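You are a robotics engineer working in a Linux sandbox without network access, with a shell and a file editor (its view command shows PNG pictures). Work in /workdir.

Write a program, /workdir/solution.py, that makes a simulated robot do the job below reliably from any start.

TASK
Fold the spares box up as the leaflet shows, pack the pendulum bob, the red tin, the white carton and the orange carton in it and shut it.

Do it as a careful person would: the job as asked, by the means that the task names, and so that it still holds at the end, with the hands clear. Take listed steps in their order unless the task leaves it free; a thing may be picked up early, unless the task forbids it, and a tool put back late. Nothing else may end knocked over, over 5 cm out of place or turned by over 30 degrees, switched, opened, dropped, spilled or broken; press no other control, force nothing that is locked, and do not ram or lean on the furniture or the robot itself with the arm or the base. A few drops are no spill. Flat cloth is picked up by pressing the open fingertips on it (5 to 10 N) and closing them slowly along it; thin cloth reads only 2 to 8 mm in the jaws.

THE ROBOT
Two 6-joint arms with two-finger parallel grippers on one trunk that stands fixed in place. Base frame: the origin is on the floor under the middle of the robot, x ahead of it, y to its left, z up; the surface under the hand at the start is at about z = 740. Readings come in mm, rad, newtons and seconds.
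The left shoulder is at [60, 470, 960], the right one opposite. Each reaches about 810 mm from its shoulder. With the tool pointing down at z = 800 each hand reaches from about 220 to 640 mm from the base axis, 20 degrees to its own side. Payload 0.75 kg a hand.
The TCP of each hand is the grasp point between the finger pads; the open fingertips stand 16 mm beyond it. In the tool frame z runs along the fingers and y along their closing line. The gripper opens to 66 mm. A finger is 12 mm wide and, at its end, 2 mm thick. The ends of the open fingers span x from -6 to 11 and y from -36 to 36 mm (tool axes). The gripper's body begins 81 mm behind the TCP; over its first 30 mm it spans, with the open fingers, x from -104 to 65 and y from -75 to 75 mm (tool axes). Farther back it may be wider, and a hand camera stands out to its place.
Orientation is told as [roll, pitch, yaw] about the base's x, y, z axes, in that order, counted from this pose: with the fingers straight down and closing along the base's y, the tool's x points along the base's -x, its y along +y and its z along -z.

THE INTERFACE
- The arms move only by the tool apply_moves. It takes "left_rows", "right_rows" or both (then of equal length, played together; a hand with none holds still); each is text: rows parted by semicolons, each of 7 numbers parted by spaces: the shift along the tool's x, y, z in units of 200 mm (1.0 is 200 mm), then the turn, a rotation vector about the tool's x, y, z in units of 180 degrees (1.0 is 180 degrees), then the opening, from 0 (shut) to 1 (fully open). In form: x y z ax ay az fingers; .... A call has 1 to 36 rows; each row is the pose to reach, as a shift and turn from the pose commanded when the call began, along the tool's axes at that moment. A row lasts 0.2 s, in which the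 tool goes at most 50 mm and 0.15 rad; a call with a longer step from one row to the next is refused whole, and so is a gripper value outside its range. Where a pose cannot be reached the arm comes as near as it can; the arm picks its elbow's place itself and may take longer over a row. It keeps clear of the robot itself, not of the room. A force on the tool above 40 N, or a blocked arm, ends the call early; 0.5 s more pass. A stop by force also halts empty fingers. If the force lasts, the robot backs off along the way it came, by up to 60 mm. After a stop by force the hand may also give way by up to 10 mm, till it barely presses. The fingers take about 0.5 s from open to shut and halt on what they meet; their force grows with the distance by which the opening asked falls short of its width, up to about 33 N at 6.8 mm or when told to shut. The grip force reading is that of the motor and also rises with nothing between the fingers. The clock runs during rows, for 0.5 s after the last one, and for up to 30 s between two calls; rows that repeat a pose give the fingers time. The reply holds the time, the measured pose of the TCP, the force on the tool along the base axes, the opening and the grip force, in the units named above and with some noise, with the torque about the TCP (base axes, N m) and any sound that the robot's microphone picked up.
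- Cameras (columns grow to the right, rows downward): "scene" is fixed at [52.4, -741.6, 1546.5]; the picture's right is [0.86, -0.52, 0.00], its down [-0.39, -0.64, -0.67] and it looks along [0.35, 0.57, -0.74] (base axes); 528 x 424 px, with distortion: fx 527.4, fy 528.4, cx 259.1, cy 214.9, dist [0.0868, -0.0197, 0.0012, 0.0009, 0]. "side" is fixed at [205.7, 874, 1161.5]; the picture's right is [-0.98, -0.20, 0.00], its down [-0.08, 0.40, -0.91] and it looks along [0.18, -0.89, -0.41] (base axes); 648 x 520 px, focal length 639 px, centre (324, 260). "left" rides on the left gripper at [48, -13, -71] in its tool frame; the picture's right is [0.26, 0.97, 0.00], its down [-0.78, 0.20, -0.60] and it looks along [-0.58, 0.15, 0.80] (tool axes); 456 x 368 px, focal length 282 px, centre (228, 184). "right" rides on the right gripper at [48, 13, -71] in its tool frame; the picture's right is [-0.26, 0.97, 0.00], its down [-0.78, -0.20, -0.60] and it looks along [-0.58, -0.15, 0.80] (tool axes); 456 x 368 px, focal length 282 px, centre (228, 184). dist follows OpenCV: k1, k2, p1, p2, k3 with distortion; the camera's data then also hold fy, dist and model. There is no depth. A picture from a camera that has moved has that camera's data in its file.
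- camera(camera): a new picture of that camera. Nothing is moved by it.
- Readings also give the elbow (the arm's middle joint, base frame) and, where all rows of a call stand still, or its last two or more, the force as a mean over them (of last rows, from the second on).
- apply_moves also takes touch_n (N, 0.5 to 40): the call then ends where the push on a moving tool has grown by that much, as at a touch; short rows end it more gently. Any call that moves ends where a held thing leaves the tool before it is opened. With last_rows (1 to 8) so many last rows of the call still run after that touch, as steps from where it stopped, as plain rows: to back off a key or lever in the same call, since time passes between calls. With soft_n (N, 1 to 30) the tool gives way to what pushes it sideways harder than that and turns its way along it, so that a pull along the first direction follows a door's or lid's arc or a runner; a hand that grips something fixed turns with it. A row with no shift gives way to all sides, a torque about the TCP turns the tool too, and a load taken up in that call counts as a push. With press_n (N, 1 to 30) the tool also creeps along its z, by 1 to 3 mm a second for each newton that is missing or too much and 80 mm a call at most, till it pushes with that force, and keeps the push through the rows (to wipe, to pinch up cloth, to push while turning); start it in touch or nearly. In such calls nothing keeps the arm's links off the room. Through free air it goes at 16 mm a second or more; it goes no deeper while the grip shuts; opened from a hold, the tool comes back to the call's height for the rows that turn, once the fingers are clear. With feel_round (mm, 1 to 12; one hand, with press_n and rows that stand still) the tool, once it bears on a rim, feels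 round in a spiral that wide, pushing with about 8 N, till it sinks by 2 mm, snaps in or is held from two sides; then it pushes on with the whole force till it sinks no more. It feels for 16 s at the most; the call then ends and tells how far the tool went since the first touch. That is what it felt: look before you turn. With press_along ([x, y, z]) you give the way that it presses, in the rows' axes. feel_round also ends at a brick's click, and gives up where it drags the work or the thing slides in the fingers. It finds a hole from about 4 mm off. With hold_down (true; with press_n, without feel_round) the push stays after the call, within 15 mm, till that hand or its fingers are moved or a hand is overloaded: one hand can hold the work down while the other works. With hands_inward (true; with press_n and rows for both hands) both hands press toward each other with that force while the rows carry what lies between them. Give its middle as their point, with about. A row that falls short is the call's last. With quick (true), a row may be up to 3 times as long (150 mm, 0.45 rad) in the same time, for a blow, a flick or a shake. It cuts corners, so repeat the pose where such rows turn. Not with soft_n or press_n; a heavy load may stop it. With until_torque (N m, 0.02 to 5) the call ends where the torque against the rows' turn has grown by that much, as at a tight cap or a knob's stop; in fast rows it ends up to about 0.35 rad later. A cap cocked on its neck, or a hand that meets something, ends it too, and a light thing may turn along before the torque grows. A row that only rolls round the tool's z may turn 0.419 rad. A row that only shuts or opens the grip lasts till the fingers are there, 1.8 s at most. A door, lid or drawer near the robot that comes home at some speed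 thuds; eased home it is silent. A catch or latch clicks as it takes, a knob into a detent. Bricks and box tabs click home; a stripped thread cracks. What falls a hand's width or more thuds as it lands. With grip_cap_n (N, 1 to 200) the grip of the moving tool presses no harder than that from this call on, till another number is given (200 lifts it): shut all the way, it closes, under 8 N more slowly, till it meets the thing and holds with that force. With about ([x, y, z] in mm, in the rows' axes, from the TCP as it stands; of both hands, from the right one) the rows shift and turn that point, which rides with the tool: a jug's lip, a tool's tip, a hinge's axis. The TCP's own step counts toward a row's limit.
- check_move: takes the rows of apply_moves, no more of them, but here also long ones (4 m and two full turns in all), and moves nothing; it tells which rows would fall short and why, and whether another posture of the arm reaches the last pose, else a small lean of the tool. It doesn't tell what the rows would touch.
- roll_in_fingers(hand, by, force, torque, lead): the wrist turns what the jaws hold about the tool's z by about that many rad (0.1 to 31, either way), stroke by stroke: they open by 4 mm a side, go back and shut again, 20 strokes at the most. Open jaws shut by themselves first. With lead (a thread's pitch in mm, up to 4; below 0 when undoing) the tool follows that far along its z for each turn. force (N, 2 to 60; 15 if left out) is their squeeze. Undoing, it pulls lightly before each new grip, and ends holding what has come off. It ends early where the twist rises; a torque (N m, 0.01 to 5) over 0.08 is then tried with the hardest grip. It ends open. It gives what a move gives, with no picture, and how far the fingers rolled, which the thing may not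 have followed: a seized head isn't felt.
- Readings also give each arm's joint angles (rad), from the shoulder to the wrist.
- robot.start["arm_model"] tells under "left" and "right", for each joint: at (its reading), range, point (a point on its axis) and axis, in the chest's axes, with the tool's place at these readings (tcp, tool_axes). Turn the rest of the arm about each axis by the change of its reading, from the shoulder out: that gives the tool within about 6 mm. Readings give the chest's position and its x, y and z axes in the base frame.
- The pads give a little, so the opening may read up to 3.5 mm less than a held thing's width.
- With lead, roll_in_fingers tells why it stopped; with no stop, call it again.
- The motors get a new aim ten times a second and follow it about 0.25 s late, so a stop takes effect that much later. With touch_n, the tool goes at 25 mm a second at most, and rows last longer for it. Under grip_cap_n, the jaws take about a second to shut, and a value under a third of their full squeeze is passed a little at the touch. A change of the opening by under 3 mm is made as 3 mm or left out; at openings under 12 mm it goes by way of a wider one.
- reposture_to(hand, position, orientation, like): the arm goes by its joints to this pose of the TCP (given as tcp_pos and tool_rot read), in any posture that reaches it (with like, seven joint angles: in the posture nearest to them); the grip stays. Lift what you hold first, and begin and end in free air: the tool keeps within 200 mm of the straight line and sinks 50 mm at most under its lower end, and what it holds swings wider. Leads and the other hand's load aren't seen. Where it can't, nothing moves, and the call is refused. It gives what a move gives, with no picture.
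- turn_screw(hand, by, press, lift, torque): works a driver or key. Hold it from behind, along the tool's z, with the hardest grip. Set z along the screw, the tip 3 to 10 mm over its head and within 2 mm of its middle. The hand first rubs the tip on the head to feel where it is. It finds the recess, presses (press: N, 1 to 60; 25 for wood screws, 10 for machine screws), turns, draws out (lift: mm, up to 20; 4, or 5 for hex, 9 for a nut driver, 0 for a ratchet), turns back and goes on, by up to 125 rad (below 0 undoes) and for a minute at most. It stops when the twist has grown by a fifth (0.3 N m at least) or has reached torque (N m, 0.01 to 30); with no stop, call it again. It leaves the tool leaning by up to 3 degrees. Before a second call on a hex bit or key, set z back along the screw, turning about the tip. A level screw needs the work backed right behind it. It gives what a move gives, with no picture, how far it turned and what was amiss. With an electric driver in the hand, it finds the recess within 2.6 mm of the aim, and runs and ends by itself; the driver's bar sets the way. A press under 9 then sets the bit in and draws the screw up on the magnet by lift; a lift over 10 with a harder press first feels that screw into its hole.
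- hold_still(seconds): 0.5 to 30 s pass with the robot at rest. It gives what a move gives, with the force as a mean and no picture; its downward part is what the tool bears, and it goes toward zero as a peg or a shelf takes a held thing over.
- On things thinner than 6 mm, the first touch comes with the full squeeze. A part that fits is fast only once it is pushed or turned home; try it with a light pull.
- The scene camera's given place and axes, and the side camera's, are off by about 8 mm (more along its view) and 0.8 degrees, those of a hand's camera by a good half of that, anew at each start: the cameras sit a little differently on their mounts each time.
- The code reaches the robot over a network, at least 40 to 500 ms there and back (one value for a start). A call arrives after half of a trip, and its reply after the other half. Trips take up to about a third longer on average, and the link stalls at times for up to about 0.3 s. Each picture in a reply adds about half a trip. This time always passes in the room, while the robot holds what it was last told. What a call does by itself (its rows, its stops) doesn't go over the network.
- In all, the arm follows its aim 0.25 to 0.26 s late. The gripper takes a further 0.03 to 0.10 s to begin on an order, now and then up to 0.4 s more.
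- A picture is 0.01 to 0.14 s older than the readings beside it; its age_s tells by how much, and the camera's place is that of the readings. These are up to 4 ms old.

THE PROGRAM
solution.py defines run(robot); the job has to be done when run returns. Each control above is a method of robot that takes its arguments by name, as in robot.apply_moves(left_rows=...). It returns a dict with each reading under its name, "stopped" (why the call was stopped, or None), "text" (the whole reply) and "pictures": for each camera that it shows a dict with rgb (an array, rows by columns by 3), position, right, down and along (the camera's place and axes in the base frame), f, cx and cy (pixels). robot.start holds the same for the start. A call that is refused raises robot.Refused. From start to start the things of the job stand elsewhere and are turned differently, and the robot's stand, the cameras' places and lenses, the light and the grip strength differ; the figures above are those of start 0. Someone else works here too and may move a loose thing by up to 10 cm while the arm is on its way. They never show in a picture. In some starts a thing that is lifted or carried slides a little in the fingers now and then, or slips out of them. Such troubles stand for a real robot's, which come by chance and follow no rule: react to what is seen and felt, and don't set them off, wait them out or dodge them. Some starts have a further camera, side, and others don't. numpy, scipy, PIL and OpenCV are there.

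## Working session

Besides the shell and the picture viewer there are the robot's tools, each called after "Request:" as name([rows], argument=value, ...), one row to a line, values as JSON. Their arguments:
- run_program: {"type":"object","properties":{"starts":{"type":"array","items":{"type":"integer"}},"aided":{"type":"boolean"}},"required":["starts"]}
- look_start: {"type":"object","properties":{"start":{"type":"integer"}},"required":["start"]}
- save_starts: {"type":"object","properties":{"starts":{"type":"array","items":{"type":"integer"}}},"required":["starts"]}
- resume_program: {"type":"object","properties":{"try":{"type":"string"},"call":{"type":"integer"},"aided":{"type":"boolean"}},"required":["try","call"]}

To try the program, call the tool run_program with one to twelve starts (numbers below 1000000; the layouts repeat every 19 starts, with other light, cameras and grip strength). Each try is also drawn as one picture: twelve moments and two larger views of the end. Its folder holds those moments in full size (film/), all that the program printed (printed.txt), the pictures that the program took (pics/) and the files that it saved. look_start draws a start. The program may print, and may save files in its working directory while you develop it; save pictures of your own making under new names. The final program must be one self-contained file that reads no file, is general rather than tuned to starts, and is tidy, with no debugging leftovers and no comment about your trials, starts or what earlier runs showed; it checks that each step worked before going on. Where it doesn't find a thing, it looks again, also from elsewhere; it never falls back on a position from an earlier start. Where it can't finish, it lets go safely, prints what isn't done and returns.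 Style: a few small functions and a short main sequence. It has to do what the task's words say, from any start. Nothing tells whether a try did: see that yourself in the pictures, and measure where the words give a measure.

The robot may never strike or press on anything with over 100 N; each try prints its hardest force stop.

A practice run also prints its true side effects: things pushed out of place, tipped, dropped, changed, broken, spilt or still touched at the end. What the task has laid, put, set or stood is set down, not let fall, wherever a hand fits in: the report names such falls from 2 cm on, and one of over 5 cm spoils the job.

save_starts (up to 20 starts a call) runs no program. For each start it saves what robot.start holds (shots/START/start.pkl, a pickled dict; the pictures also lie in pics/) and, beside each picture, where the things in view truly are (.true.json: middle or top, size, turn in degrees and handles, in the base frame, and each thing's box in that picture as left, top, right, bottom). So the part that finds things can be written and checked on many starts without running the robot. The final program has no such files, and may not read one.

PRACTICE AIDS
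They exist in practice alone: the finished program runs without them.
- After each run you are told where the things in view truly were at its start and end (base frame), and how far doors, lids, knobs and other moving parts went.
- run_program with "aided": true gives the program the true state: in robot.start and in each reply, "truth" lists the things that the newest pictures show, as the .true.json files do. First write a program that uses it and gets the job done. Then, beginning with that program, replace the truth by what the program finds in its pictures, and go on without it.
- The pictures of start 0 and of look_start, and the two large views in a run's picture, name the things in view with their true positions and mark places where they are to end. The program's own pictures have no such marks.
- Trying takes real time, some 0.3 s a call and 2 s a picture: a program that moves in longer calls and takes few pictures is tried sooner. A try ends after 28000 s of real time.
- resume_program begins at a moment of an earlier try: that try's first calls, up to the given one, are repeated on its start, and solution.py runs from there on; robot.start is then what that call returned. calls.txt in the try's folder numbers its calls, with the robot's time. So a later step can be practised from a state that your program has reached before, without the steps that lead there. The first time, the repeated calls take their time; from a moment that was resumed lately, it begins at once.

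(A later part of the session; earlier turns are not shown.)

Request:
run_program(starts=[0], aided=true)

```text
start 0: the program ran to its end; ended at 17 s after 21 calls; force stops 0; side effects: none; picture: runs/002_start0/film.png
truly, at the start (base frame, mm): spares box middle [402.0, -218.0, 741.0], turned -168.0 degrees; pendulum bob middle [257.0, 120.0, 749.0], turned -18.0 degrees; spares box inside top [402.0, -220.0, 743.0], turned -168.0 degrees; red tin middle [537.0, -63.0, 749.0], turned -157.0 degrees; white carton middle [275.0, 397.0, 749.0], turned 56.0 degrees; orange carton middle [395.0, 53.0, 750.0], turned -81.0 degrees; spares box front wall middle [378.0, -109.0, 741.0], turned to -0.0 degrees (shut 90.0, open 0.0); spares box right side middle [293.0, -241.0, 741.0], turned to 0.0 degrees (shut 90.0, open 0.0); spares box wall top middle [372.0, -82.0, 741.0], turned to -0.0 degrees (shut 90.0, open 0.0); pendulum spider middle [402.0, 330.0, 765.0], turned -92.0 degrees; spares box right front ear middle [269.0, -132.0, 741.0], turned to -0.0 degrees (shut 90.0, open 0.0); spares box inner wall middle [366.0, -55.0, 741.0], turned to 0.0 degrees (shut 90.0, open 0.0); spares box left side middle [510.0, -194.0, 741.0], turned to 0.0 degrees (shut 90.0, open 0.0); spares box back wall middle [425.0, -327.0, 741.0], turned to -0.0 degrees (shut 90.0, open 0.0); spares box left front ear middle [486.0, -84.0, 741.0], turned to -0.0 degrees (shut 90.0, open 0.0); spares box right back ear middle [317.0, -350.0, 741.0], turned to 0.0 degrees (shut 90.0, open 0.0)
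truly, at the end (base frame, mm): spares box middle [402.0, -218.0, 741.0], turned -168.0 degrees; pendulum bob middle [257.0, 120.0, 749.0], turned -18.0 degrees; spares box inside top [402.0, -220.0, 743.0], turned -168.0 degrees; red tin middle [537.0, -63.0, 749.0], turned -157.0 degrees; white carton middle [275.0, 397.0, 749.0], turned 56.0 degrees; orange carton middle [395.0, 53.0, 750.0], turned -81.0 degrees; spares box front wall middle [378.0, -109.0, 741.0], turned to -0.0 degrees (shut 90.0, open 0.0); spares box wall top middle [372.0, -82.0, 741.0], turned to -0.0 degrees (shut 90.0, open 0.0); spares box inner wall middle [366.0, -55.0, 741.0], turned to 0.0 degrees (shut 90.0, open 0.0); spares box left front ear middle [486.0, -84.0, 741.0], turned to -0.0 degrees (shut 90.0, open 0.0); spares box right front ear middle [269.0, -132.0, 741.0], turned to -0.0 degrees (shut 90.0, open 0.0); spares box left side middle [510.0, -194.0, 741.0], turned to 0.0 degrees (shut 90.0, open 0.0); spares box right side middle [293.0, -241.0, 741.0], turned to 0.0 degrees (shut 90.0, open 0.0); spares box back wall middle [425.0, -327.0, 741.0], turned to -0.0 degrees (shut 90.0, open 0.0); spares box left back ear middle [534.0, -303.0, 741.0], turned to 0.0 degrees (shut 90.0, open 0.0); spares box right back ear middle [317.0, -350.0, 741.0], turned to 0.0 degrees (shut 90.0, open 0.0)
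truly, parts that move: spares box front wall turns from 90 (shut) to 0 (open) degrees: -0 at the start, -0 to -0 on the way, -0 at the end; spares box right side turns from 90 (shut) to 0 (open) degrees: 0 at the start, 0 to 0 on the way, 0 at the end; spares box wall top turns from 90 (shut) to 0 (open) degrees: -0 at the start, -0 to -0 on the way, -0 at the end; spares box right front ear turns from 90 (shut) to 0 (open) degrees: -0 at the start, -0 to -0 on the way, -0 at the end; spares box inner wall turns from 90 (shut) to 0 (open) degrees: 0 at the start, 0 to 0 on the way, 0 at the end; spares box left side turns from 90 (shut) to 0 (open) degrees: 0 at the start, 0 to 0 on the way, 0 at the end; spares box back wall turns from 90 (shut) to 0 (open) degrees: -0 at the start, -0 to -0 on the way, -0 at the end; spares box left front ear turns from 90 (shut) to 0 (open) degrees: -0 at the start, -0 to -0 on the way, -0 at the end
e carton", "centre": [395.0, 53.0, 750.0], "size": [60.0, 45.0, 20.0], "yaw": -81.0, "tilt": 0, "foot_top_z": [740.0, 760.0]}, {"name": "spares box lid", "centre": [448.0, -430.0, 741.0], "moves": "turns", "axis": [-0.98, -0.21, 0.0], "pivot": [431.0, -350.0, 741.0], "now": 0.0, "shut_open": [90.0, 0.0]}, {"name": "spares box right lid wing", "centre": [350.0, -455.0, 741.0], "handles": [[339.0, -469.0, 741.0]], "moves": "turns", "axis": [-0.21, 0.98, 0.0], "pivot": [368.0, -448.0, 741.0], "now": 0.0, "shut_open": [90.0, 0.0]}, {"name": "spares box back wall", "centre": [425.0, -327.0, 741.0], "moves": "turns", "axis": [-0.98, -0.21, 0.0], "pivot": [420.0, -303.0, 741.0], "now": -0.0, "shut_open": [90.0, 0.0]}, {"name": "spares box right back ear", "centre": [317.0, -350.0, 741.0], "handles": [[325.0, -369.0, 741.0]], "moves": "turns", "axis":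 [-0.98, -0.21, 0.0], "pivot": [310.0, -323.0, 741.0], "now": 0.0, "shut_open": [90.0, 0.0]}, {"name": "spares box lid flap", "centre": [469.0, -529.0, 741.0], "handles": [[472.0, -542.0, 741.0]], "moves": "turns", "axis": [-0.98, -0.21, 0.0], "pivot": [465.0, -510.0, 741.0], "now": 0.0, "shut_open": [90.0, 0.0]}, {"name": "spares box left lid wing", "centre": [547.0, -412.0, 741.0], "handles": [[563.0, -420.0, 741.0]], "moves": "turns", "axis": [0.21, -0.98, 0.0], "pivot": [528.0, -413.0, 741.0], "now": 0.0, "shut_open": [90.0, 0.0]}, {"name": "spares box left back ear", "centre": [534.0, -303.0, 741.0], "handles": [[529.0, -325.0, 741.0]], "moves": "turns", "axis": [-0.98, -0.21, 0.0], "pivot": [529.0, -275.0, 741.0], "now": 0.0, "shut_open": [90.0, 0.0]}, {"name": "pendulum spider", "centre": [402.0, 330.0, 765.0], "size": [45.0, 45.0, 50.0], "yaw": -92.0, "tilt": 0, "foot_top_z": [740.0, 790.0]}, {"name": "spares box right side", "centre": [293.0, -241.0, 741.0], "moves": "turns", "axis": [-0.21, 0.98, 0.0], "pivot": [317.0, -236.0, 741.0], "now": 0.0, "shut_open": [90.0, 0.0]}, {"name": "green carton", "centre": [400.0, -640.0, 749.0], "size": [68.0, 45.0, 18.0], "yaw": 7.0, "tilt": 0, "foot_top_z": [740.0, 758.0]}]
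go right [ 400 -120  850] [0.  0.3 0. ] -> [398.1, -119.1, 850.8] [0.0, 0.302, 0.004] [-10.0, -9.0, 0.0] None [] 1.23
go right [ 400 -120  850] [0.  0.3 0. ] -> [398.9, -118.7, 850.5] [0.0, 0.3, 0.004] [-12.4, -9.6, -0.1] None [] 0.5
right hand would fall short: row 1 (row 1: joint 2, 5 at its end (1 is at the shoulder); short by 2.0 mm and 1.012 rad; no clear posture reaches the last pose from here)
```

```bash
cd /workdir; ls -R runs | head -60; cut -c1-700 runs/002_start0/printed.txt | head -70; cat runs/002_start0/calls.txt | cut -c1-200
```

```text
runs:
002_start0

runs/002_start0:
calls.txt
film
film.png
pics
printed.txt
solution.py

runs/002_start0/film:
00_0s.png
01_0s.png
02_5s.png
03_5s.png
04_5s.png
05_12s.png
06_12s.png
07_16s.png
08_16s.png
09_16s.png
10_17s.png
11_17s.png

runs/002_start0/pics:
000_left.json
000_left.png
000_right.json
000_right.png
000_scene.json
000_scene.png
000_side.json
000_side.png
002_right.json
002_right.png
004_right.json
004_right.png
006_right.json
006_right.png
009_right.json
009_right.png
011_right.json
011_right.png
013_right.json
013_right.png
016_right.json
016_right.png
018_right.json
018_right.png
020_right.json
020_right.png
021_scene.json
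021_scene.png
022_side.json
022_side.png
/workdir/runs/002_start0 True ['Refused', 'start']
[{"name": "spares box", "centre": [402.0, -218.0, 741.0], "size": [173.0, 173.0, 3.0], "yaw": -168.0, "tilt": 0, "foot_top_z": [740.0, 743.0]}, {"name": "pendulum bob", "centre": [257.0, 120.0, 749.0], "size": [55.0, 66.0, 18.0], "yaw": -18.0, "tilt": 0, "foot_top_z": [740.0, 758.0]}, {"name": "spares box inside", "top": [402.0, -220.0, 743.0], "size": [146.0, 136.0], "yaw": -168.0}, {"name": "red tin", "centre": [537.0, -63.0, 749.0], "size": [52.0, 52.0, 19.0], "yaw": -157.0, "tilt": 0, "foot_top_z": [740.0, 759.0]}, {"name": "white carton", "centre": [275.0, 397.0, 749.0], "size": [75.0, 30.0, 19.0], "yaw": 56.0, "tilt": 0, "foot_top_z": [740.0, 759.0]}, {"name": "orange carton", "centre"
go right [ 400 -220 1000] [0. 0. 0.] -> [400.6, -219.8, 993.1] [-0.009, 0.014, -0.002] [11.6, 9.3, 2.4] None [] 0.46
time_s: 1.0
left_tcp_pos: [381.8, 167.8, 984.4]
left_tool_rot: [0.008, 0.012, -0.002]
left_wrist_force: [-4.2, 3.6, -1.5]
left_ft_torque: [-0.02, -0.22, 0.01]
left_grip_width: 66.0
left_grasp_force: 0.0
left_joint angles: [0.754, 0.309, 0.0, 1.408, 0.002, 1.442, 0.75]
left_elbow: [168.0, 369.0, 1227.9]
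right_tcp_pos: [400.6, -219.8, 993.1]
right_tool_rot: [-0.009, 0.014, -0.002]
right_wrist_force: [11.6, 9.3, 2.4]
right_ft_torque: [-0.22, 0.16, -0.02]
right_grip_width: 66.0
right_grasp_force: 0.1
right_joint angles: [0.634, 0.239, 0.0, 1.48, 0.002, 1.438, 0.634]
right_elbow: [164.2, -394.1, 1236.9]
right joints allow a turn about the tool's z of: [2.269, -3.665]
chest position: [0.1, -0.0, 960.0]
chest axes: [[1.0, 0.0, 0.0], [0.0, 1.0, 0.0], [0.0, 0.0, 1.0]]
dict_keys(['stopped', 'text', 'time_s', 'left_tcp_pos', 'left_tool_rot', 'left_wrist_force', 'left_ft_torque', 'left_grip_width', 'left_grasp_force', 'left_joint angles', 'left_elbow', 'right_tcp_pos', 'right_tool_rot', 'right_wrist_force', 'right_ft_torque', 'right_grip_width', 'right_grasp_force', 'right_joint angles', 'right_elbow', "right joints allow a turn about the tool's z of", 'chest position', 'chest axes', 'truth', 'pictures'])
taken dict_keys(['stopped', 'text', 'taken', 'truth', 'pictures']) 0.4300079345703125
go right [ 450 -260  950] [ 0.  -0.5  0. ] -> [448.9, -259.2, 945.1] [-0.002, -0.485, 0.002] [9.4, 7.9, -1.7] None [] 0.67
go right [ 500 -260  930] [ 0.  -0.5  0. ] -> [494.8, -262.5, 931.2] [0.001, -0.497, -0.002] [-8.5, -3.9, 0.7] None [] 0.46
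go right [ 500 -160  930] [ 0.  -0.5  0. ] -> [497.8, -162.9, 930.9] [0.004, -0.499, 0.004] [-8.2, -8.1, -0.9] None [] 0.6
go right [ 500 -360  930] [ 0.  -0.5  0. ] -> [499.3, -360.2, 924.8] [0.004, -0.485, -0.002] [12.1, 4.1, -1.6] None [] 0.91
go right [ 400 -220  950] [0.  0.5 0. ] -> [401.0, -220.8, 950.1] [0.005, 0.49, 0.003] [-11.2, -6.6, -1.6] None [] 1.03
go right [ 400 -420  950] [0.  0.5 0. ] -> [402.1, -417.8, 945.7] [0.011, 0.519, 0.002] [14.2, 1.9, -0.4] None [] 0.92
[{"name": "spares box", "centre": [402.0, -218.0, 741.0], "size": [173.0, 173.0, 3.0], "yaw": -168.0, "tilt": 0, "foot_top_z": [740.0, 743.0]}, {"name": "pendulum bob", "centre": [257.0, 120.0, 749.0], "size": [55.0, 66.0, 18.0], "yaw": -18.0, "tilt": 0, "foot_top_z": [740.0, 758.0]}, {"name": "spares box inside", "top": [402.0, -220.0, 743.0], "size": [146.0, 136.0], "yaw": -168.0}, {"name": "red tin", "centre": [537.0, -63.0, 749.0], "size": [52.0, 52.0, 19.0], "yaw": -157.0, "tilt": 0, "foot_top_z": [740.0, 759.0]}, {"name": "white carton", "centre": [275.0, 397.0, 749.0], "size": [75.0, 30.0, 19.0], "yaw": 56.0, "tilt": 0, "foot_top_z": [740.0, 759.0]}, {"name": "orange carton", "centre"
go right [ 400 -120  850] [0.  0.3 0. ] -> [398.1, -119.1, 850.8] [0.0, 0.302, 0.004] [-10.0, -9.0, 0.0] None [] 1.23
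go right [ 400 -120  850] [0.  0.3 0. ] -> [398.9, -118.7, 850.5] [0.0, 0.3, 0.004] [-12.4, -9.6, -0.1] None [] 0.5
right hand would fall short: row 1 (row 1: joint 2, 5 at its end (1 is at the shoulder); short by 2.0 mm and 1.012 rad; no clear posture reaches the last pose from here)
1 1.0 s apply_moves
2 1.1 s camera
3 2.5 s apply_moves
4 2.6 s camera
5 3.7 s apply_moves
6 3.8 s camera
7 5.2 s apply_moves
8 5.3 s camera
9 7.3 s apply_moves
10 7.4 s camera
11 9.7 s apply_moves
12 9.7 s camera
13 11.8 s apply_moves
14 11.9 s camera
15 14.8 s apply_moves
16 14.9 s camera
17 16.1 s apply_moves
18 16.3 s camera
19 16.5 s camera
20 16.6 s camera
21 16.8 s check_move
```

```bash
cd /workdir; cat > mont.py <<'EOF'
import sys,cv2,numpy as np
def mont(files,out,cols=3,scale=1.0,rot=False):
    ims=[]
    for f in files:
        im=cv2.imread(f)
        if rot and ('left' in f.split('/')[-1] or 'right' in f.split('/')[-1]): im=im[::-1,::-1].copy()
        ims.append((im,f))
    h,w=ims[0][0].shape[:2]; w=int(w*scale); h=int(h*scale)
    out_=[]
    for im,f in ims:
        im=cv2.resize(im,(w,h),interpolation=cv2.INTER_CUBIC if scale>=1 else cv2.INTER_AREA)
        cv2.putText(im,f.split('/')[-1][:-4],(4,14),0,0.5,(0,255,255),1); out_.append(im)
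    while len(out_)%cols: out_.append(np.zeros_like(out_[0]))
    cv2.imwrite(out,np.vstack([np.hstack(out_[i:i+cols]) for i in range(0,len(out_),cols)]))
if __name__=='__main__':
    mont(sys.argv[4:],sys.argv[1],int(sys.argv[2]),float(sys.argv[3].rstrip('r')),sys.argv[3].endswith('r'))
EOF
P=runs/002_start0/pics; python3 mont.py v/a.png 2 1.8r $P/004_right.png $P/006_right.png $P/009_right.png $P/011_right.png;  python3 mont.py v/b.png 2 1.8r $P/013_right.png $P/016_right.png $P/018_right.png $P/020_right.png
```

```text
(no output)
```

View /workdir/v/a.png

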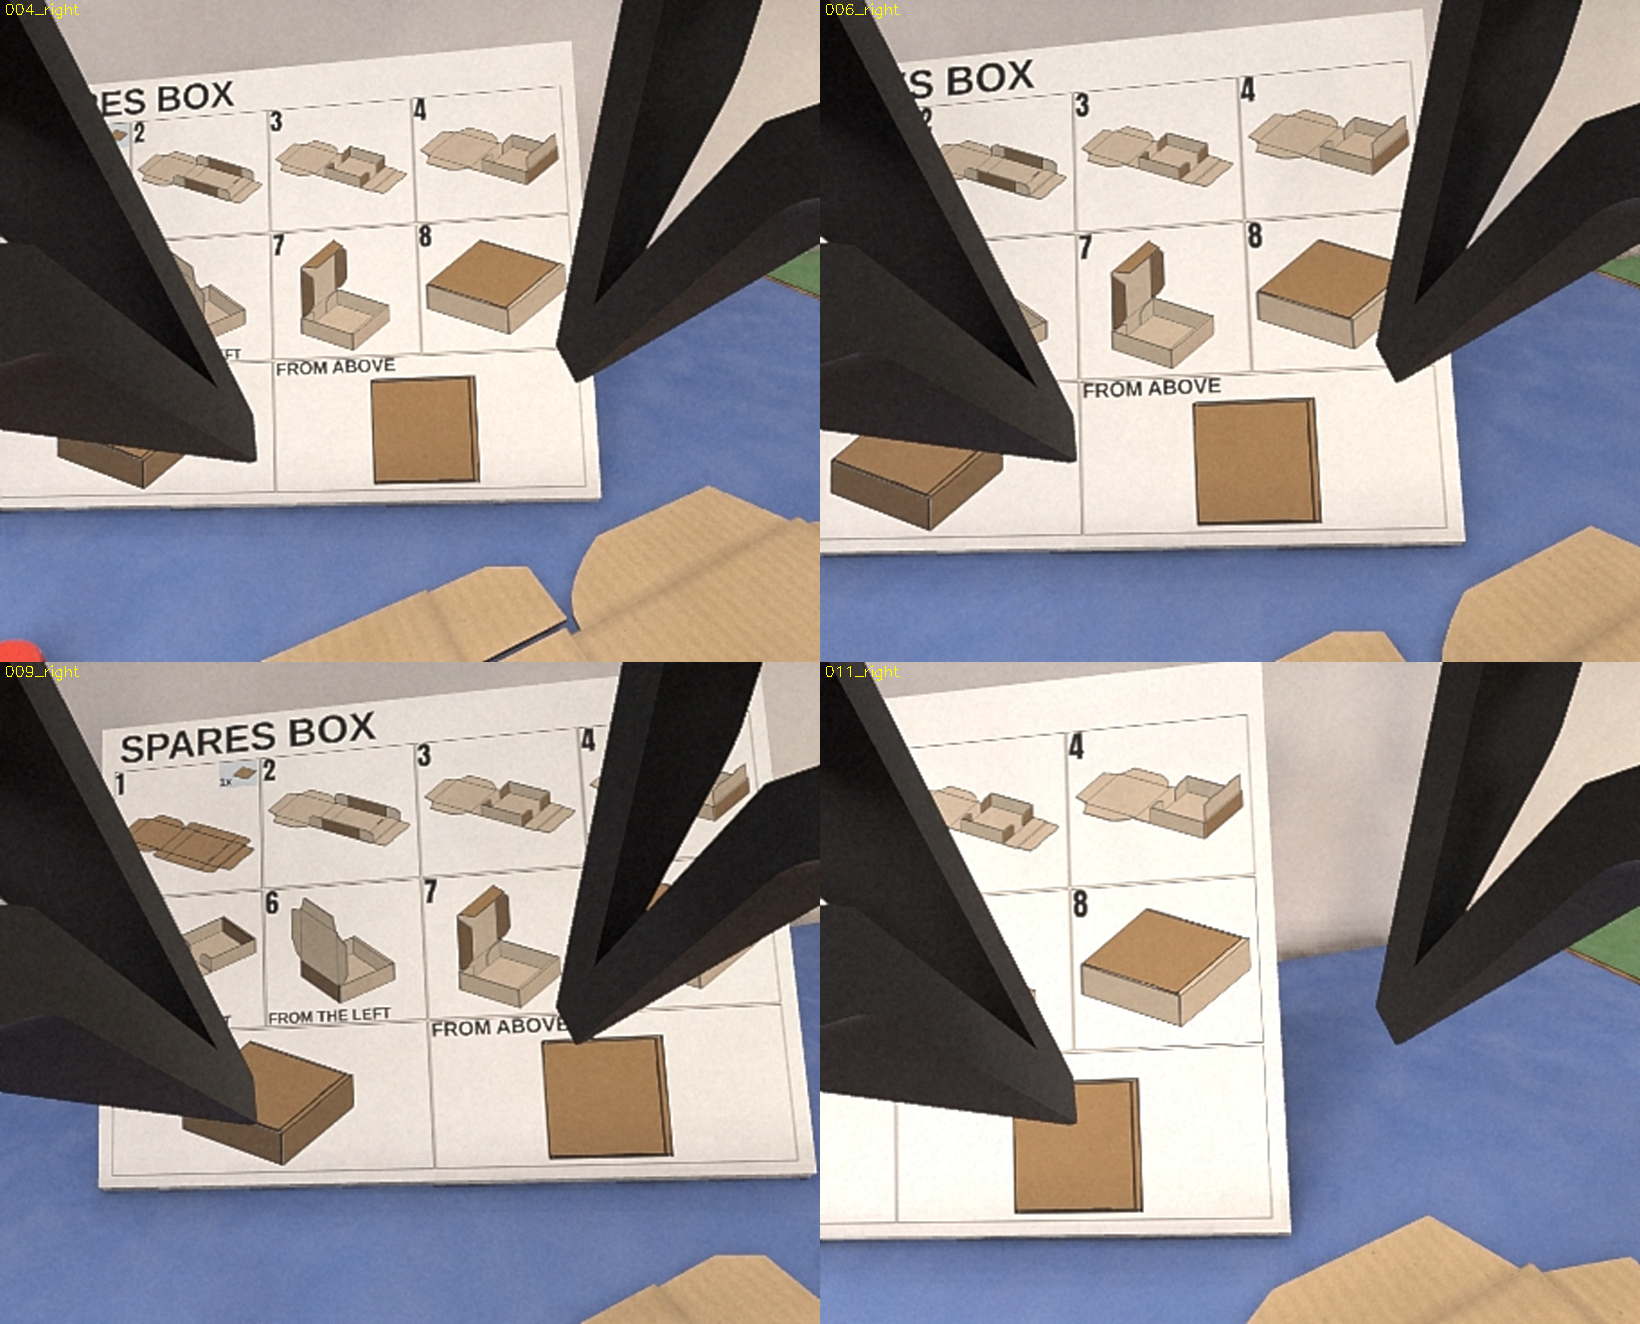

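View /workdir/v/b.png

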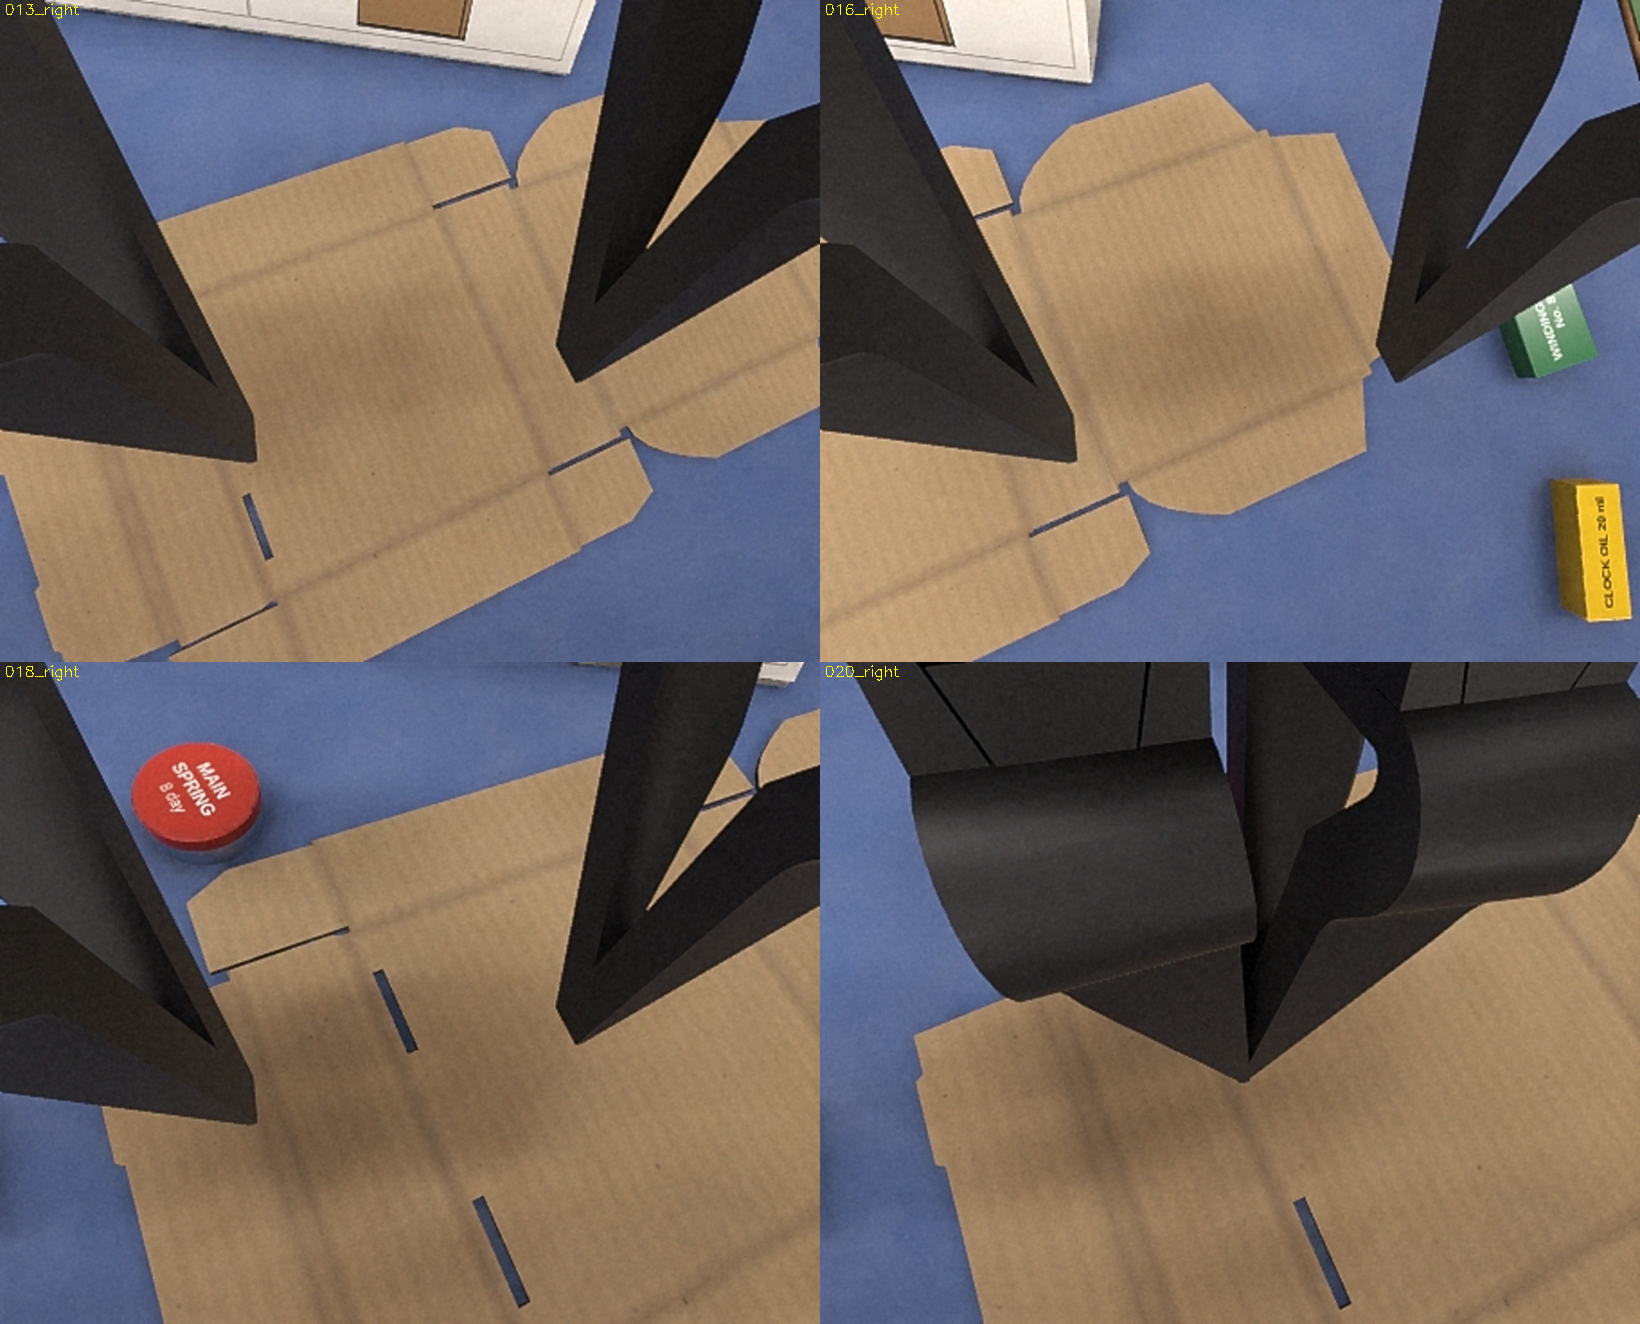

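```bash
cd /workdir
python3 - <<'EOF'
import json,glob,numpy as np
acc={}
for s in range(19):
    T={}
    for f in glob.glob(f'/workdir/shots/{s}/pics/*.true.json'):
        for t in json.load(open(f))['things']: T[t['name']]=t
    b=T['spares box']; 
    # refine theta with hinge centres
    th=np.radians(b['yaw']+180); c=np.array(b['centre'][:2])
    if 'spares box back wall' in T and 'spares box wall top' in T:
        d=np.array(T['spares box wall top']['centre'][:2])-np.array(T['spares box back wall']['centre'][:2]); th2=np.arctan2(d[1],d[0])-np.pi/2
        th=th+0.5*((th2-th+np.pi)%(2*np.pi)-np.pi)
    M=np.array([[np.cos(th),np.sin(th)],[-np.sin(th),np.cos(th)]])
    for n,t in T.items():
        if 'moves' in t:
            acc.setdefault(n,[]).append([*(M@(np.array(t['centre'][:2])-c)),*(M@(np.array(t['pivot'][:2])-c)),*(M@(np.array(t.get('handles',[t['centre']])[0][:2])-c))])
np.set_printoptions(precision=1,suppress=True)
for n,a in acc.items(): print(n,len(a),np.mean(a,0))
EOF
cat > dev.py <<'EOF'
import numpy as np, json, time, pickle
from scipy.spatial.transform import Rotation as Rot
np.set_printoptions(precision=1,suppress=True,linewidth=200)
R0=np.diag([-1.,1,-1])
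D=np.pi/180
def rpy2R(r): return Rot.from_euler('xyz',r).as_matrix()@R0
def R2rpy(R): return Rot.from_matrix(R@R0).as_euler('xyz')
def rot(axis,a):
    axis=np.array(axis,float); return Rot.from_rotvec(axis/np.linalg.norm(axis)*a).as_matrix()
def rv(R): return Rot.from_matrix(R).as_rotvec()
def A(*a): return np.array(a,float)
class Kin:
    def __init__(s,m,chest=(0,0,960)):
        idx=[0,1,3,4,5,6]
        s.at=np.array(m['at'])[idx]; s.rng=np.array(m['range'])[idx]
        s.pt=np.array(m['point'])[idx]+chest; s.ax=np.array(m['axis'])[idx]; s.ax/=np.linalg.norm(s.ax,axis=1)[:,None]
        s.tcp=np.array(m['tcp'])+chest; s.R=Rot.from_matrix(np.array(m['tool_axes']).T).as_matrix()
    def fk(s,q,jac=False):
        R=np.eye(3); t=np.zeros(3); P=[];W=[]
        for i in range(6):
            P.append(R@s.pt[i]+t); W.append(R@s.ax[i])
            a=q[i]-s.at[i]; k=s.ax[i]; K=np.array([[0,-k[2],k[1]],[k[2],0,-k[0]],[-k[1],k[0],0]])
            Ri=np.eye(3)+np.sin(a)*K+(1-np.cos(a))*K@K
            t=t+R@(s.pt[i]-Ri@s.pt[i]); R=R@Ri
        p=R@s.tcp+t
        if jac:
            P=np.array(P);W=np.array(W)
            return p,R@s.R,np.vstack([np.cross(W,p-P).T,W.T]),P
        return p,R@s.R
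    def ik(s,p,R,q0=None,it=40):
        q=np.array(s.at if q0 is None else q0,float)
        w=np.array([1,1,1,200,200,200.])
        for _ in range(it):
            p1,R1,J,_P=s.fk(q,True)
            e=np.r_[p-p1,rv(R@R1.T)]*w
            if np.linalg.norm(e)<0.05: break
            Jw=J*w[:,None]
            dq=np.linalg.solve(Jw.T@Jw+25*np.eye(6),Jw.T@e)
            dq*=min(1,0.4/np.abs(dq).max())
            q=np.clip(q+dq,s.rng[:,0],s.rng[:,1])
        return q,np.linalg.norm(e)
EOF
```

```text
spares box front wall 19 [ -0.1 111.2  -0.2  86.6  -0.1 111.2]
spares box right side 19 [-111.2   -0.1  -86.5   -0.1 -111.2   -0.1]
spares box wall top 19 [ -0.1 139.3  -0.1 135.5  -0.1 139.3]
spares box right front ear 17 [-111.1  112.4 -111.8   83.1 -106.7  135.1]
spares box inner wall 16 [ -0.1 166.6  -0.1 142.3  -0.2 182.7]
spares box left side 17 [111.1  -0.   86.6   0.  111.1  -0. ]
spares box back wall 19 [   0.1 -111.4    0.1  -86.7    0.1 -111.4]
spares box left front ear 18 [110.9 112.5 111.6  83.3 101.1 135.2]
spares box right back ear 18 [-111.  -110.8 -111.7  -83.3 -106.6 -131.8]
spares box left back ear 6 [ 110.8 -110.4  112.   -82.9  101.2 -131.6]
spares box lid 2 [   0.1 -217.8    0.  -135.7    0.1 -217.8]
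spares box left lid wing 2 [ 100.8 -220.3   82.4 -217.3  115.1 -232. ]
spares box right lid wing 1 [-100.1 -221.3  -81.4 -217.7 -113.8 -232.8]
```

```bash
cd /workdir; cat >> dev.py <<'EOF'

SHORT={'front wall':'F','wall top':'T','inner wall':'I','right side':'RS','left side':'LS','right front ear':'RF','left front ear':'LF','right back ear':'RB','left back ear':'LB','back wall':'B','lid':'LID','left lid wing':'LW','right lid wing':'RW','lid flap':'FL'}
class World:
    def __init__(s,robot):
        s.robot=robot; s.T={}; s.r=robot.start; s.note(robot.start); s.n=0
        s.arm={k:Arm(s,k) for k in('left','right')}
    def note(s,r):
        if 'time_s' in r: s.r=r
        s.fresh=set()
        for t in r.get('truth',[]): s.T[t['name']]=t; s.fresh.add(t['name'])
        return r
    def cam(s,*cs):
        fr=set()
        for c in cs:
            r=s.note(s.robot.camera(camera=c)); s.n+=1; fr|=s.fresh
        s.fresh=fr
        return r['pictures'][c]
    def box(s):
        b=s.T['spares box']; th=(b['yaw']+180)*D
        return A(*b['centre'][:2],740),rot([0,0,1],th)
    def ang(s):
        b=s.T['spares box']
        o='box %s %.0f t%s |'%(A(*b['centre']).astype(int),(b['yaw']+360)%360-180,b['tilt'])
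        for k,v in SHORT.items():
            n='spares box '+k
            if n in s.T and (abs(s.T[n]['now'])>0.6): o+=' %s%s%.0f'%(v,'=' if n in s.fresh else '~',s.T[n]['now'])
        return o
class Arm:
    def __init__(s,w,side):
        s.w=w; s.robot=w.robot; s.side=side; s.sync(); s.g=w.r[side+'_grip_width']/66
    @property
    def mp(s): return A(*s.w.r[s.side+'_tcp_pos'])
    @property
    def mR(s): return rpy2R(s.w.r[s.side+'_tool_rot'])
    @property
    def F(s): return A(*s.w.r[s.side+'_wrist_force'])
    @property
    def q(s): return A(*s.w.r[s.side+'_joint angles'])[[0,1,3,4,5,6]]
    def sync(s): s.p=s.mp; s.R=s.mR
    def rows(s,way,step=30,turn=0.12):
        out=[]; p0,R0_,g0=s.p,s.R,s.g
        for p,R,g in way:
            r=rv(R0_.T@R); n=int(max(1,np.ceil(np.linalg.norm(p-p0)/step),np.ceil(np.linalg.norm(r)/turn)))
            for k in range(1,n+1):
                out.append((p0+(p-p0)*k/n,R0_@Rot.from_rotvec(r*k/n).as_matrix(),g0+(g-g0)*k/n))
            p0,R0_,g0=p,R,g
        return out
    def text(s,rows): return ';'.join(' '.join('%.5f'%v for v in [*(s.R.T@(p-s.p)/200),*(rv(s.R.T@R)/np.pi),min(1,max(0,g))]) for p,R,g in rows)
    def path(s,way,step=30,turn=0.12,tag='',**kw):
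        rows=s.rows(way,step,turn)
        for i in range(0,len(rows),36):
            c=rows[i:i+36]
            r=s.w.note(s.robot.apply_moves(**{s.side+'_rows':s.text(c)},**kw)); s.w.n+=1
            s.p,s.R,s.g=c[-1]
            want=s.p
            if r['stopped'] or 'press_n' in kw: s.sync()
            print('%3d %s %-8s'%(s.w.n,s.side[0],tag),s.mp,'err',s.mp-want,(rv(s.mR@c[-1][1].T)/D),'F',s.F,'g',r[s.side+'_grip_width'],r[s.side+'_grasp_force'],r['stopped'] or '',r.get('sound',''),s.w.ang())
            if r['stopped']: break
        return r
    def go(s,p=None,R=None,g=None,**kw):
        return s.path([(s.p if p is None else A(*p),s.R if R is None else R,s.g if g is None else g)],**kw)
EOF
cat > solution.py <<'EOF'
import sys; sys.path.insert(0,'/workdir')
from dev import *
def run(robot):
    w=World(robot); L=w.arm['left']; R=w.arm['right']
    # blank from above with the hand camera, fingers open
    R.go([400,-200,1050],rpy2R([0,0.6,0])); w.cam('right')
    R.go([400,-400,1050],rpy2R([0,0.6,0])); w.cam('right')
    R.go([350,-100,1000],rpy2R([0,0.0,0]))
    L.go([350,200,1000],rpy2R([0,0,-1.2]))
    L.go([350,150,1000],rpy2R([0,-0.9,-1.4])); w.cam('left','side')
    for yaw in (0.4,0.8,1.2,1.57):
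        R.go([350,-100,1000],rpy2R([0,0.0,yaw])); w.cam('left','side')
    R.go(g=0.0); w.cam('left','side')
    R.go([350,-100,1000],rpy2R([0,0.0,0])); w.cam('left','side')
    for g in (0.2,0.4,0.6,0.8):
        R.go(g=g); w.cam('right')
EOF
```

```text
(no output)
```

Request:
run_program(starts=[0], aided=true)

```text
start 0: the program ran to its end; ended at 28 s after 35 calls; force stops 0; side effects: none; picture: runs/003_start0/film.png
truly, at the start (base frame, mm): spares box middle [402.0, -218.0, 741.0], turned -168.0 degrees; pendulum bob middle [257.0, 120.0, 749.0], turned -18.0 degrees; spares box inside top [402.0, -220.0, 743.0], turned -168.0 degrees; red tin middle [537.0, -63.0, 749.0], turned -157.0 degrees; white carton middle [275.0, 397.0, 749.0], turned 56.0 degrees; orange carton middle [395.0, 53.0, 750.0], turned -81.0 degrees; spares box front wall middle [378.0, -109.0, 741.0], turned to -0.0 degrees (shut 90.0, open 0.0); spares box right side middle [293.0, -241.0, 741.0], turned to 0.0 degrees (shut 90.0, open 0.0); spares box wall top middle [372.0, -82.0, 741.0], turned to -0.0 degrees (shut 90.0, open 0.0); pendulum spider middle [402.0, 330.0, 765.0], turned -92.0 degrees; spares box right front ear middle [269.0, -132.0, 741.0], turned to -0.0 degrees (shut 90.0, open 0.0); spares box inner wall middle [366.0, -55.0, 741.0], turned to 0.0 degrees (shut 90.0, open 0.0); spares box left side middle [510.0, -194.0, 741.0], turned to 0.0 degrees (shut 90.0, open 0.0); spares box back wall middle [425.0, -327.0, 741.0], turned to -0.0 degrees (shut 90.0, open 0.0); spares box left front ear middle [486.0, -84.0, 741.0], turned to -0.0 degrees (shut 90.0, open 0.0); spares box right back ear middle [317.0, -350.0, 741.0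], turned to 0.0 degrees (shut 90.0, open 0.0)
truly, at the end (base frame, mm): spares box middle [402.0, -218.0, 741.0], turned -168.0 degrees; pendulum bob middle [257.0, 120.0, 749.0], turned -18.0 degrees; spares box inside top [402.0, -220.0, 743.0], turned -168.0 degrees; red tin middle [537.0, -63.0, 749.0], turned -157.0 degrees; white carton middle [275.0, 397.0, 749.0], turned 56.0 degrees; orange carton middle [395.0, 53.0, 750.0], turned -81.0 degrees; spares box front wall middle [378.0, -109.0, 741.0], turned to -0.0 degrees (shut 90.0, open 0.0); spares box wall top middle [372.0, -82.0, 741.0], turned to -0.0 degrees (shut 90.0, open 0.0); spares box inner wall middle [366.0, -55.0, 741.0], turned to 0.0 degrees (shut 90.0, open 0.0); spares box right front ear middle [269.0, -132.0, 741.0], turned to -0.0 degrees (shut 90.0, open 0.0); spares box left front ear middle [486.0, -84.0, 741.0], turned to -0.0 degrees (shut 90.0, open 0.0); spares box right side middle [293.0, -241.0, 741.0], turned to 0.0 degrees (shut 90.0, open 0.0); pendulum spider middle [402.0, 330.0, 765.0], turned -92.0 degrees; spares box left side middle [510.0, -194.0, 741.0], turned to 0.0 degrees (shut 90.0, open 0.0); spares box back wall middle [425.0, -327.0, 741.0], turned to -0.0 degrees (shut 90.0, open 0.0); spares box right back ear middle [317.0, -350.0, 741.0], turned to 0.0 degrees (shut 90.0, open 0.0)
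truly, parts that move: spares box front wall turns from 90 (shut) to 0 (open) degrees: -0 at the start, -0 to -0 on the way, -0 at the end; spares box right side turns from 90 (shut) to 0 (open) degrees: 0 at the start, 0 to 0 on the way, 0 at the end; spares box wall top turns from 90 (shut) to 0 (open) degrees: -0 at the start, -0 to -0 on the way, -0 at the end; spares box right front ear turns from 90 (shut) to 0 (open) degrees: -0 at the start, -0 to -0 on the way, -0 at the end; spares box inner wall turns from 90 (shut) to 0 (open) degrees: 0 at the start, 0 to 0 on the way, 0 at the end; spares box left side turns from 90 (shut) to 0 (open) degrees: 0 at the start, 0 to 0 on the way, 0 at the end; spares box back wall turns from 90 (shut) to 0 (open) degrees: -0 at the start, -0 to -0 on the way, -0 at the end; spares box left front ear turns from 90 (shut) to 0 (open) degrees: -0 at the start, -0 to -0 on the way, -0 at the end
  1 r          [ 396.6 -200.4 1047.3] err [-3.4 -0.4 -2.7] [ 0.2 -2.2  0.1] F [-15.4  -8.7  -5. ] g 66.0 0.1   box [ 402 -218  741] 12 t0 |
  3 r          [ 399.5 -397.4 1042. ] err [-0.5  2.6 -8. ] [ 0.5 -1.  -0.1] F [15.6  3.2  2.9] g 66.0 0.0   box [ 402 -218  741] 12 t0 |
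  5 r          [ 349.1 -102.2  992.2] err [-0.9 -2.2 -7.8] [-0.1 -1.5 -0. ] F [-7.5 -9.  -2. ] g 66.0 0.1   box [ 402 -218  741] 12 t0 |
  6 l          [352.  199.3 997.5] err [ 2.  -0.7 -2.5] [0.4 0.5 0.2] F [ 9.  -8.6  0.6] g 66.0 0.0   box [ 402 -218  741] 12 t0 |
  7 l          [ 350.1  149.  1000.9] err [ 0.1 -1.   0.9] [ 0.3 -0.2 -0.4] F [ 4.6 -3.7  1.5] g 66.0 0.1   box [ 402 -218  741] 12 t0 |
 10 r          [ 350.6 -101.   992.7] err [ 0.6 -1.  -7.3] [ 0.  -1.9 -0.6] F [-2.9 -4.1 -2.6] g 66.0 0.1   box [ 402 -218  741] 12 t0 |
 13 r          [ 350.3 -101.4  993.3] err [ 0.3 -1.4 -6.7] [-0.2 -1.9 -0.6] F [-4.3 -6.6 -4.1] g 66.0 0.0   box [ 402 -218  741] 12 t0 |
 16 r          [ 350.4 -101.1  994.4] err [ 0.4 -1.1 -5.6] [-0.3 -2.1 -0.6] F [-6.5 -8.  -2.5] g 66.0 0.1   box [ 402 -218  741] 12 t0 |
 19 r          [ 350.5 -100.9  994.8] err [ 0.5 -0.9 -5.2] [-0.2 -2.  -0.2] F [-1.7 -1.9 -0.6] g 66.0 0.0   box [ 402 -218  741] 12 t0 |
 22 r          [ 350.3 -101.1  994.8] err [ 0.3 -1.1 -5.2] [-0.2 -2.  -0.2] F [-5.9 -7.6 -2.9] g 0.0 23.1   box [ 402 -218  741] 12 t0 |
 25 r          [ 350.3 -100.2  995.2] err [ 0.3 -0.2 -4.8] [-0.1 -2.   0.2] F [-5.7 -8.5 -3.9] g 0.0 23.2   box [ 402 -218  741] 12 t0 |
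 28 r          [350.1 -99.8 996.6] err [ 0.1  0.2 -3.4] [-0. -2.  0.] F [-5.6 -7.8 -2.6] g 13.0 0.0   box [ 402 -218  741] 12 t0 |
 30 r          [350.  -99.6 996.6] err [ 0.   0.4 -3.4] [-0.  -1.9  0. ] F [-3.9 -4.6 -1.9] g 26.0 0.1   box [ 402 -218  741] 12 t0 |
 32 r          [349.9 -99.5 996.6] err [-0.1  0.5 -3.4] [ 0.1 -1.9  0. ] F [-4.  -5.1 -1.5] g 40.0 0.0   box [ 402 -218  741] 12 t0 |
 34 r          [350.6 -99.9 996.6] err [ 0.6  0.1 -3.4] [-0.1 -2.1 -0. ] F [-2.2 -4.1  0.5] g 53.0 0.1   box [ 402 -218  741] 12 t0 |
```

```bash
cd /workdir; P=runs/003_start0/pics; ls $P | grep png | tr '\n' ' '; python3 mont.py v/a.png 3 1.3r $(ls $P/*left.png | tail -7 | sed -n '1p;3p;5p;6p;7p') $(ls $P/*side.png | tail -2 | head -1)
```

```text
000_left.png 000_right.png 000_scene.png 000_side.png 002_right.png 004_right.png 009_left.png 010_side.png 013_left.png 014_side.png 016_left.png 017_side.png 019_left.png 020_side.png 023_left.png 024_side.png 026_left.png 027_side.png 030_left.png 031_side.png 033_right.png 035_right.png 037_right.png 039_right.png 
```

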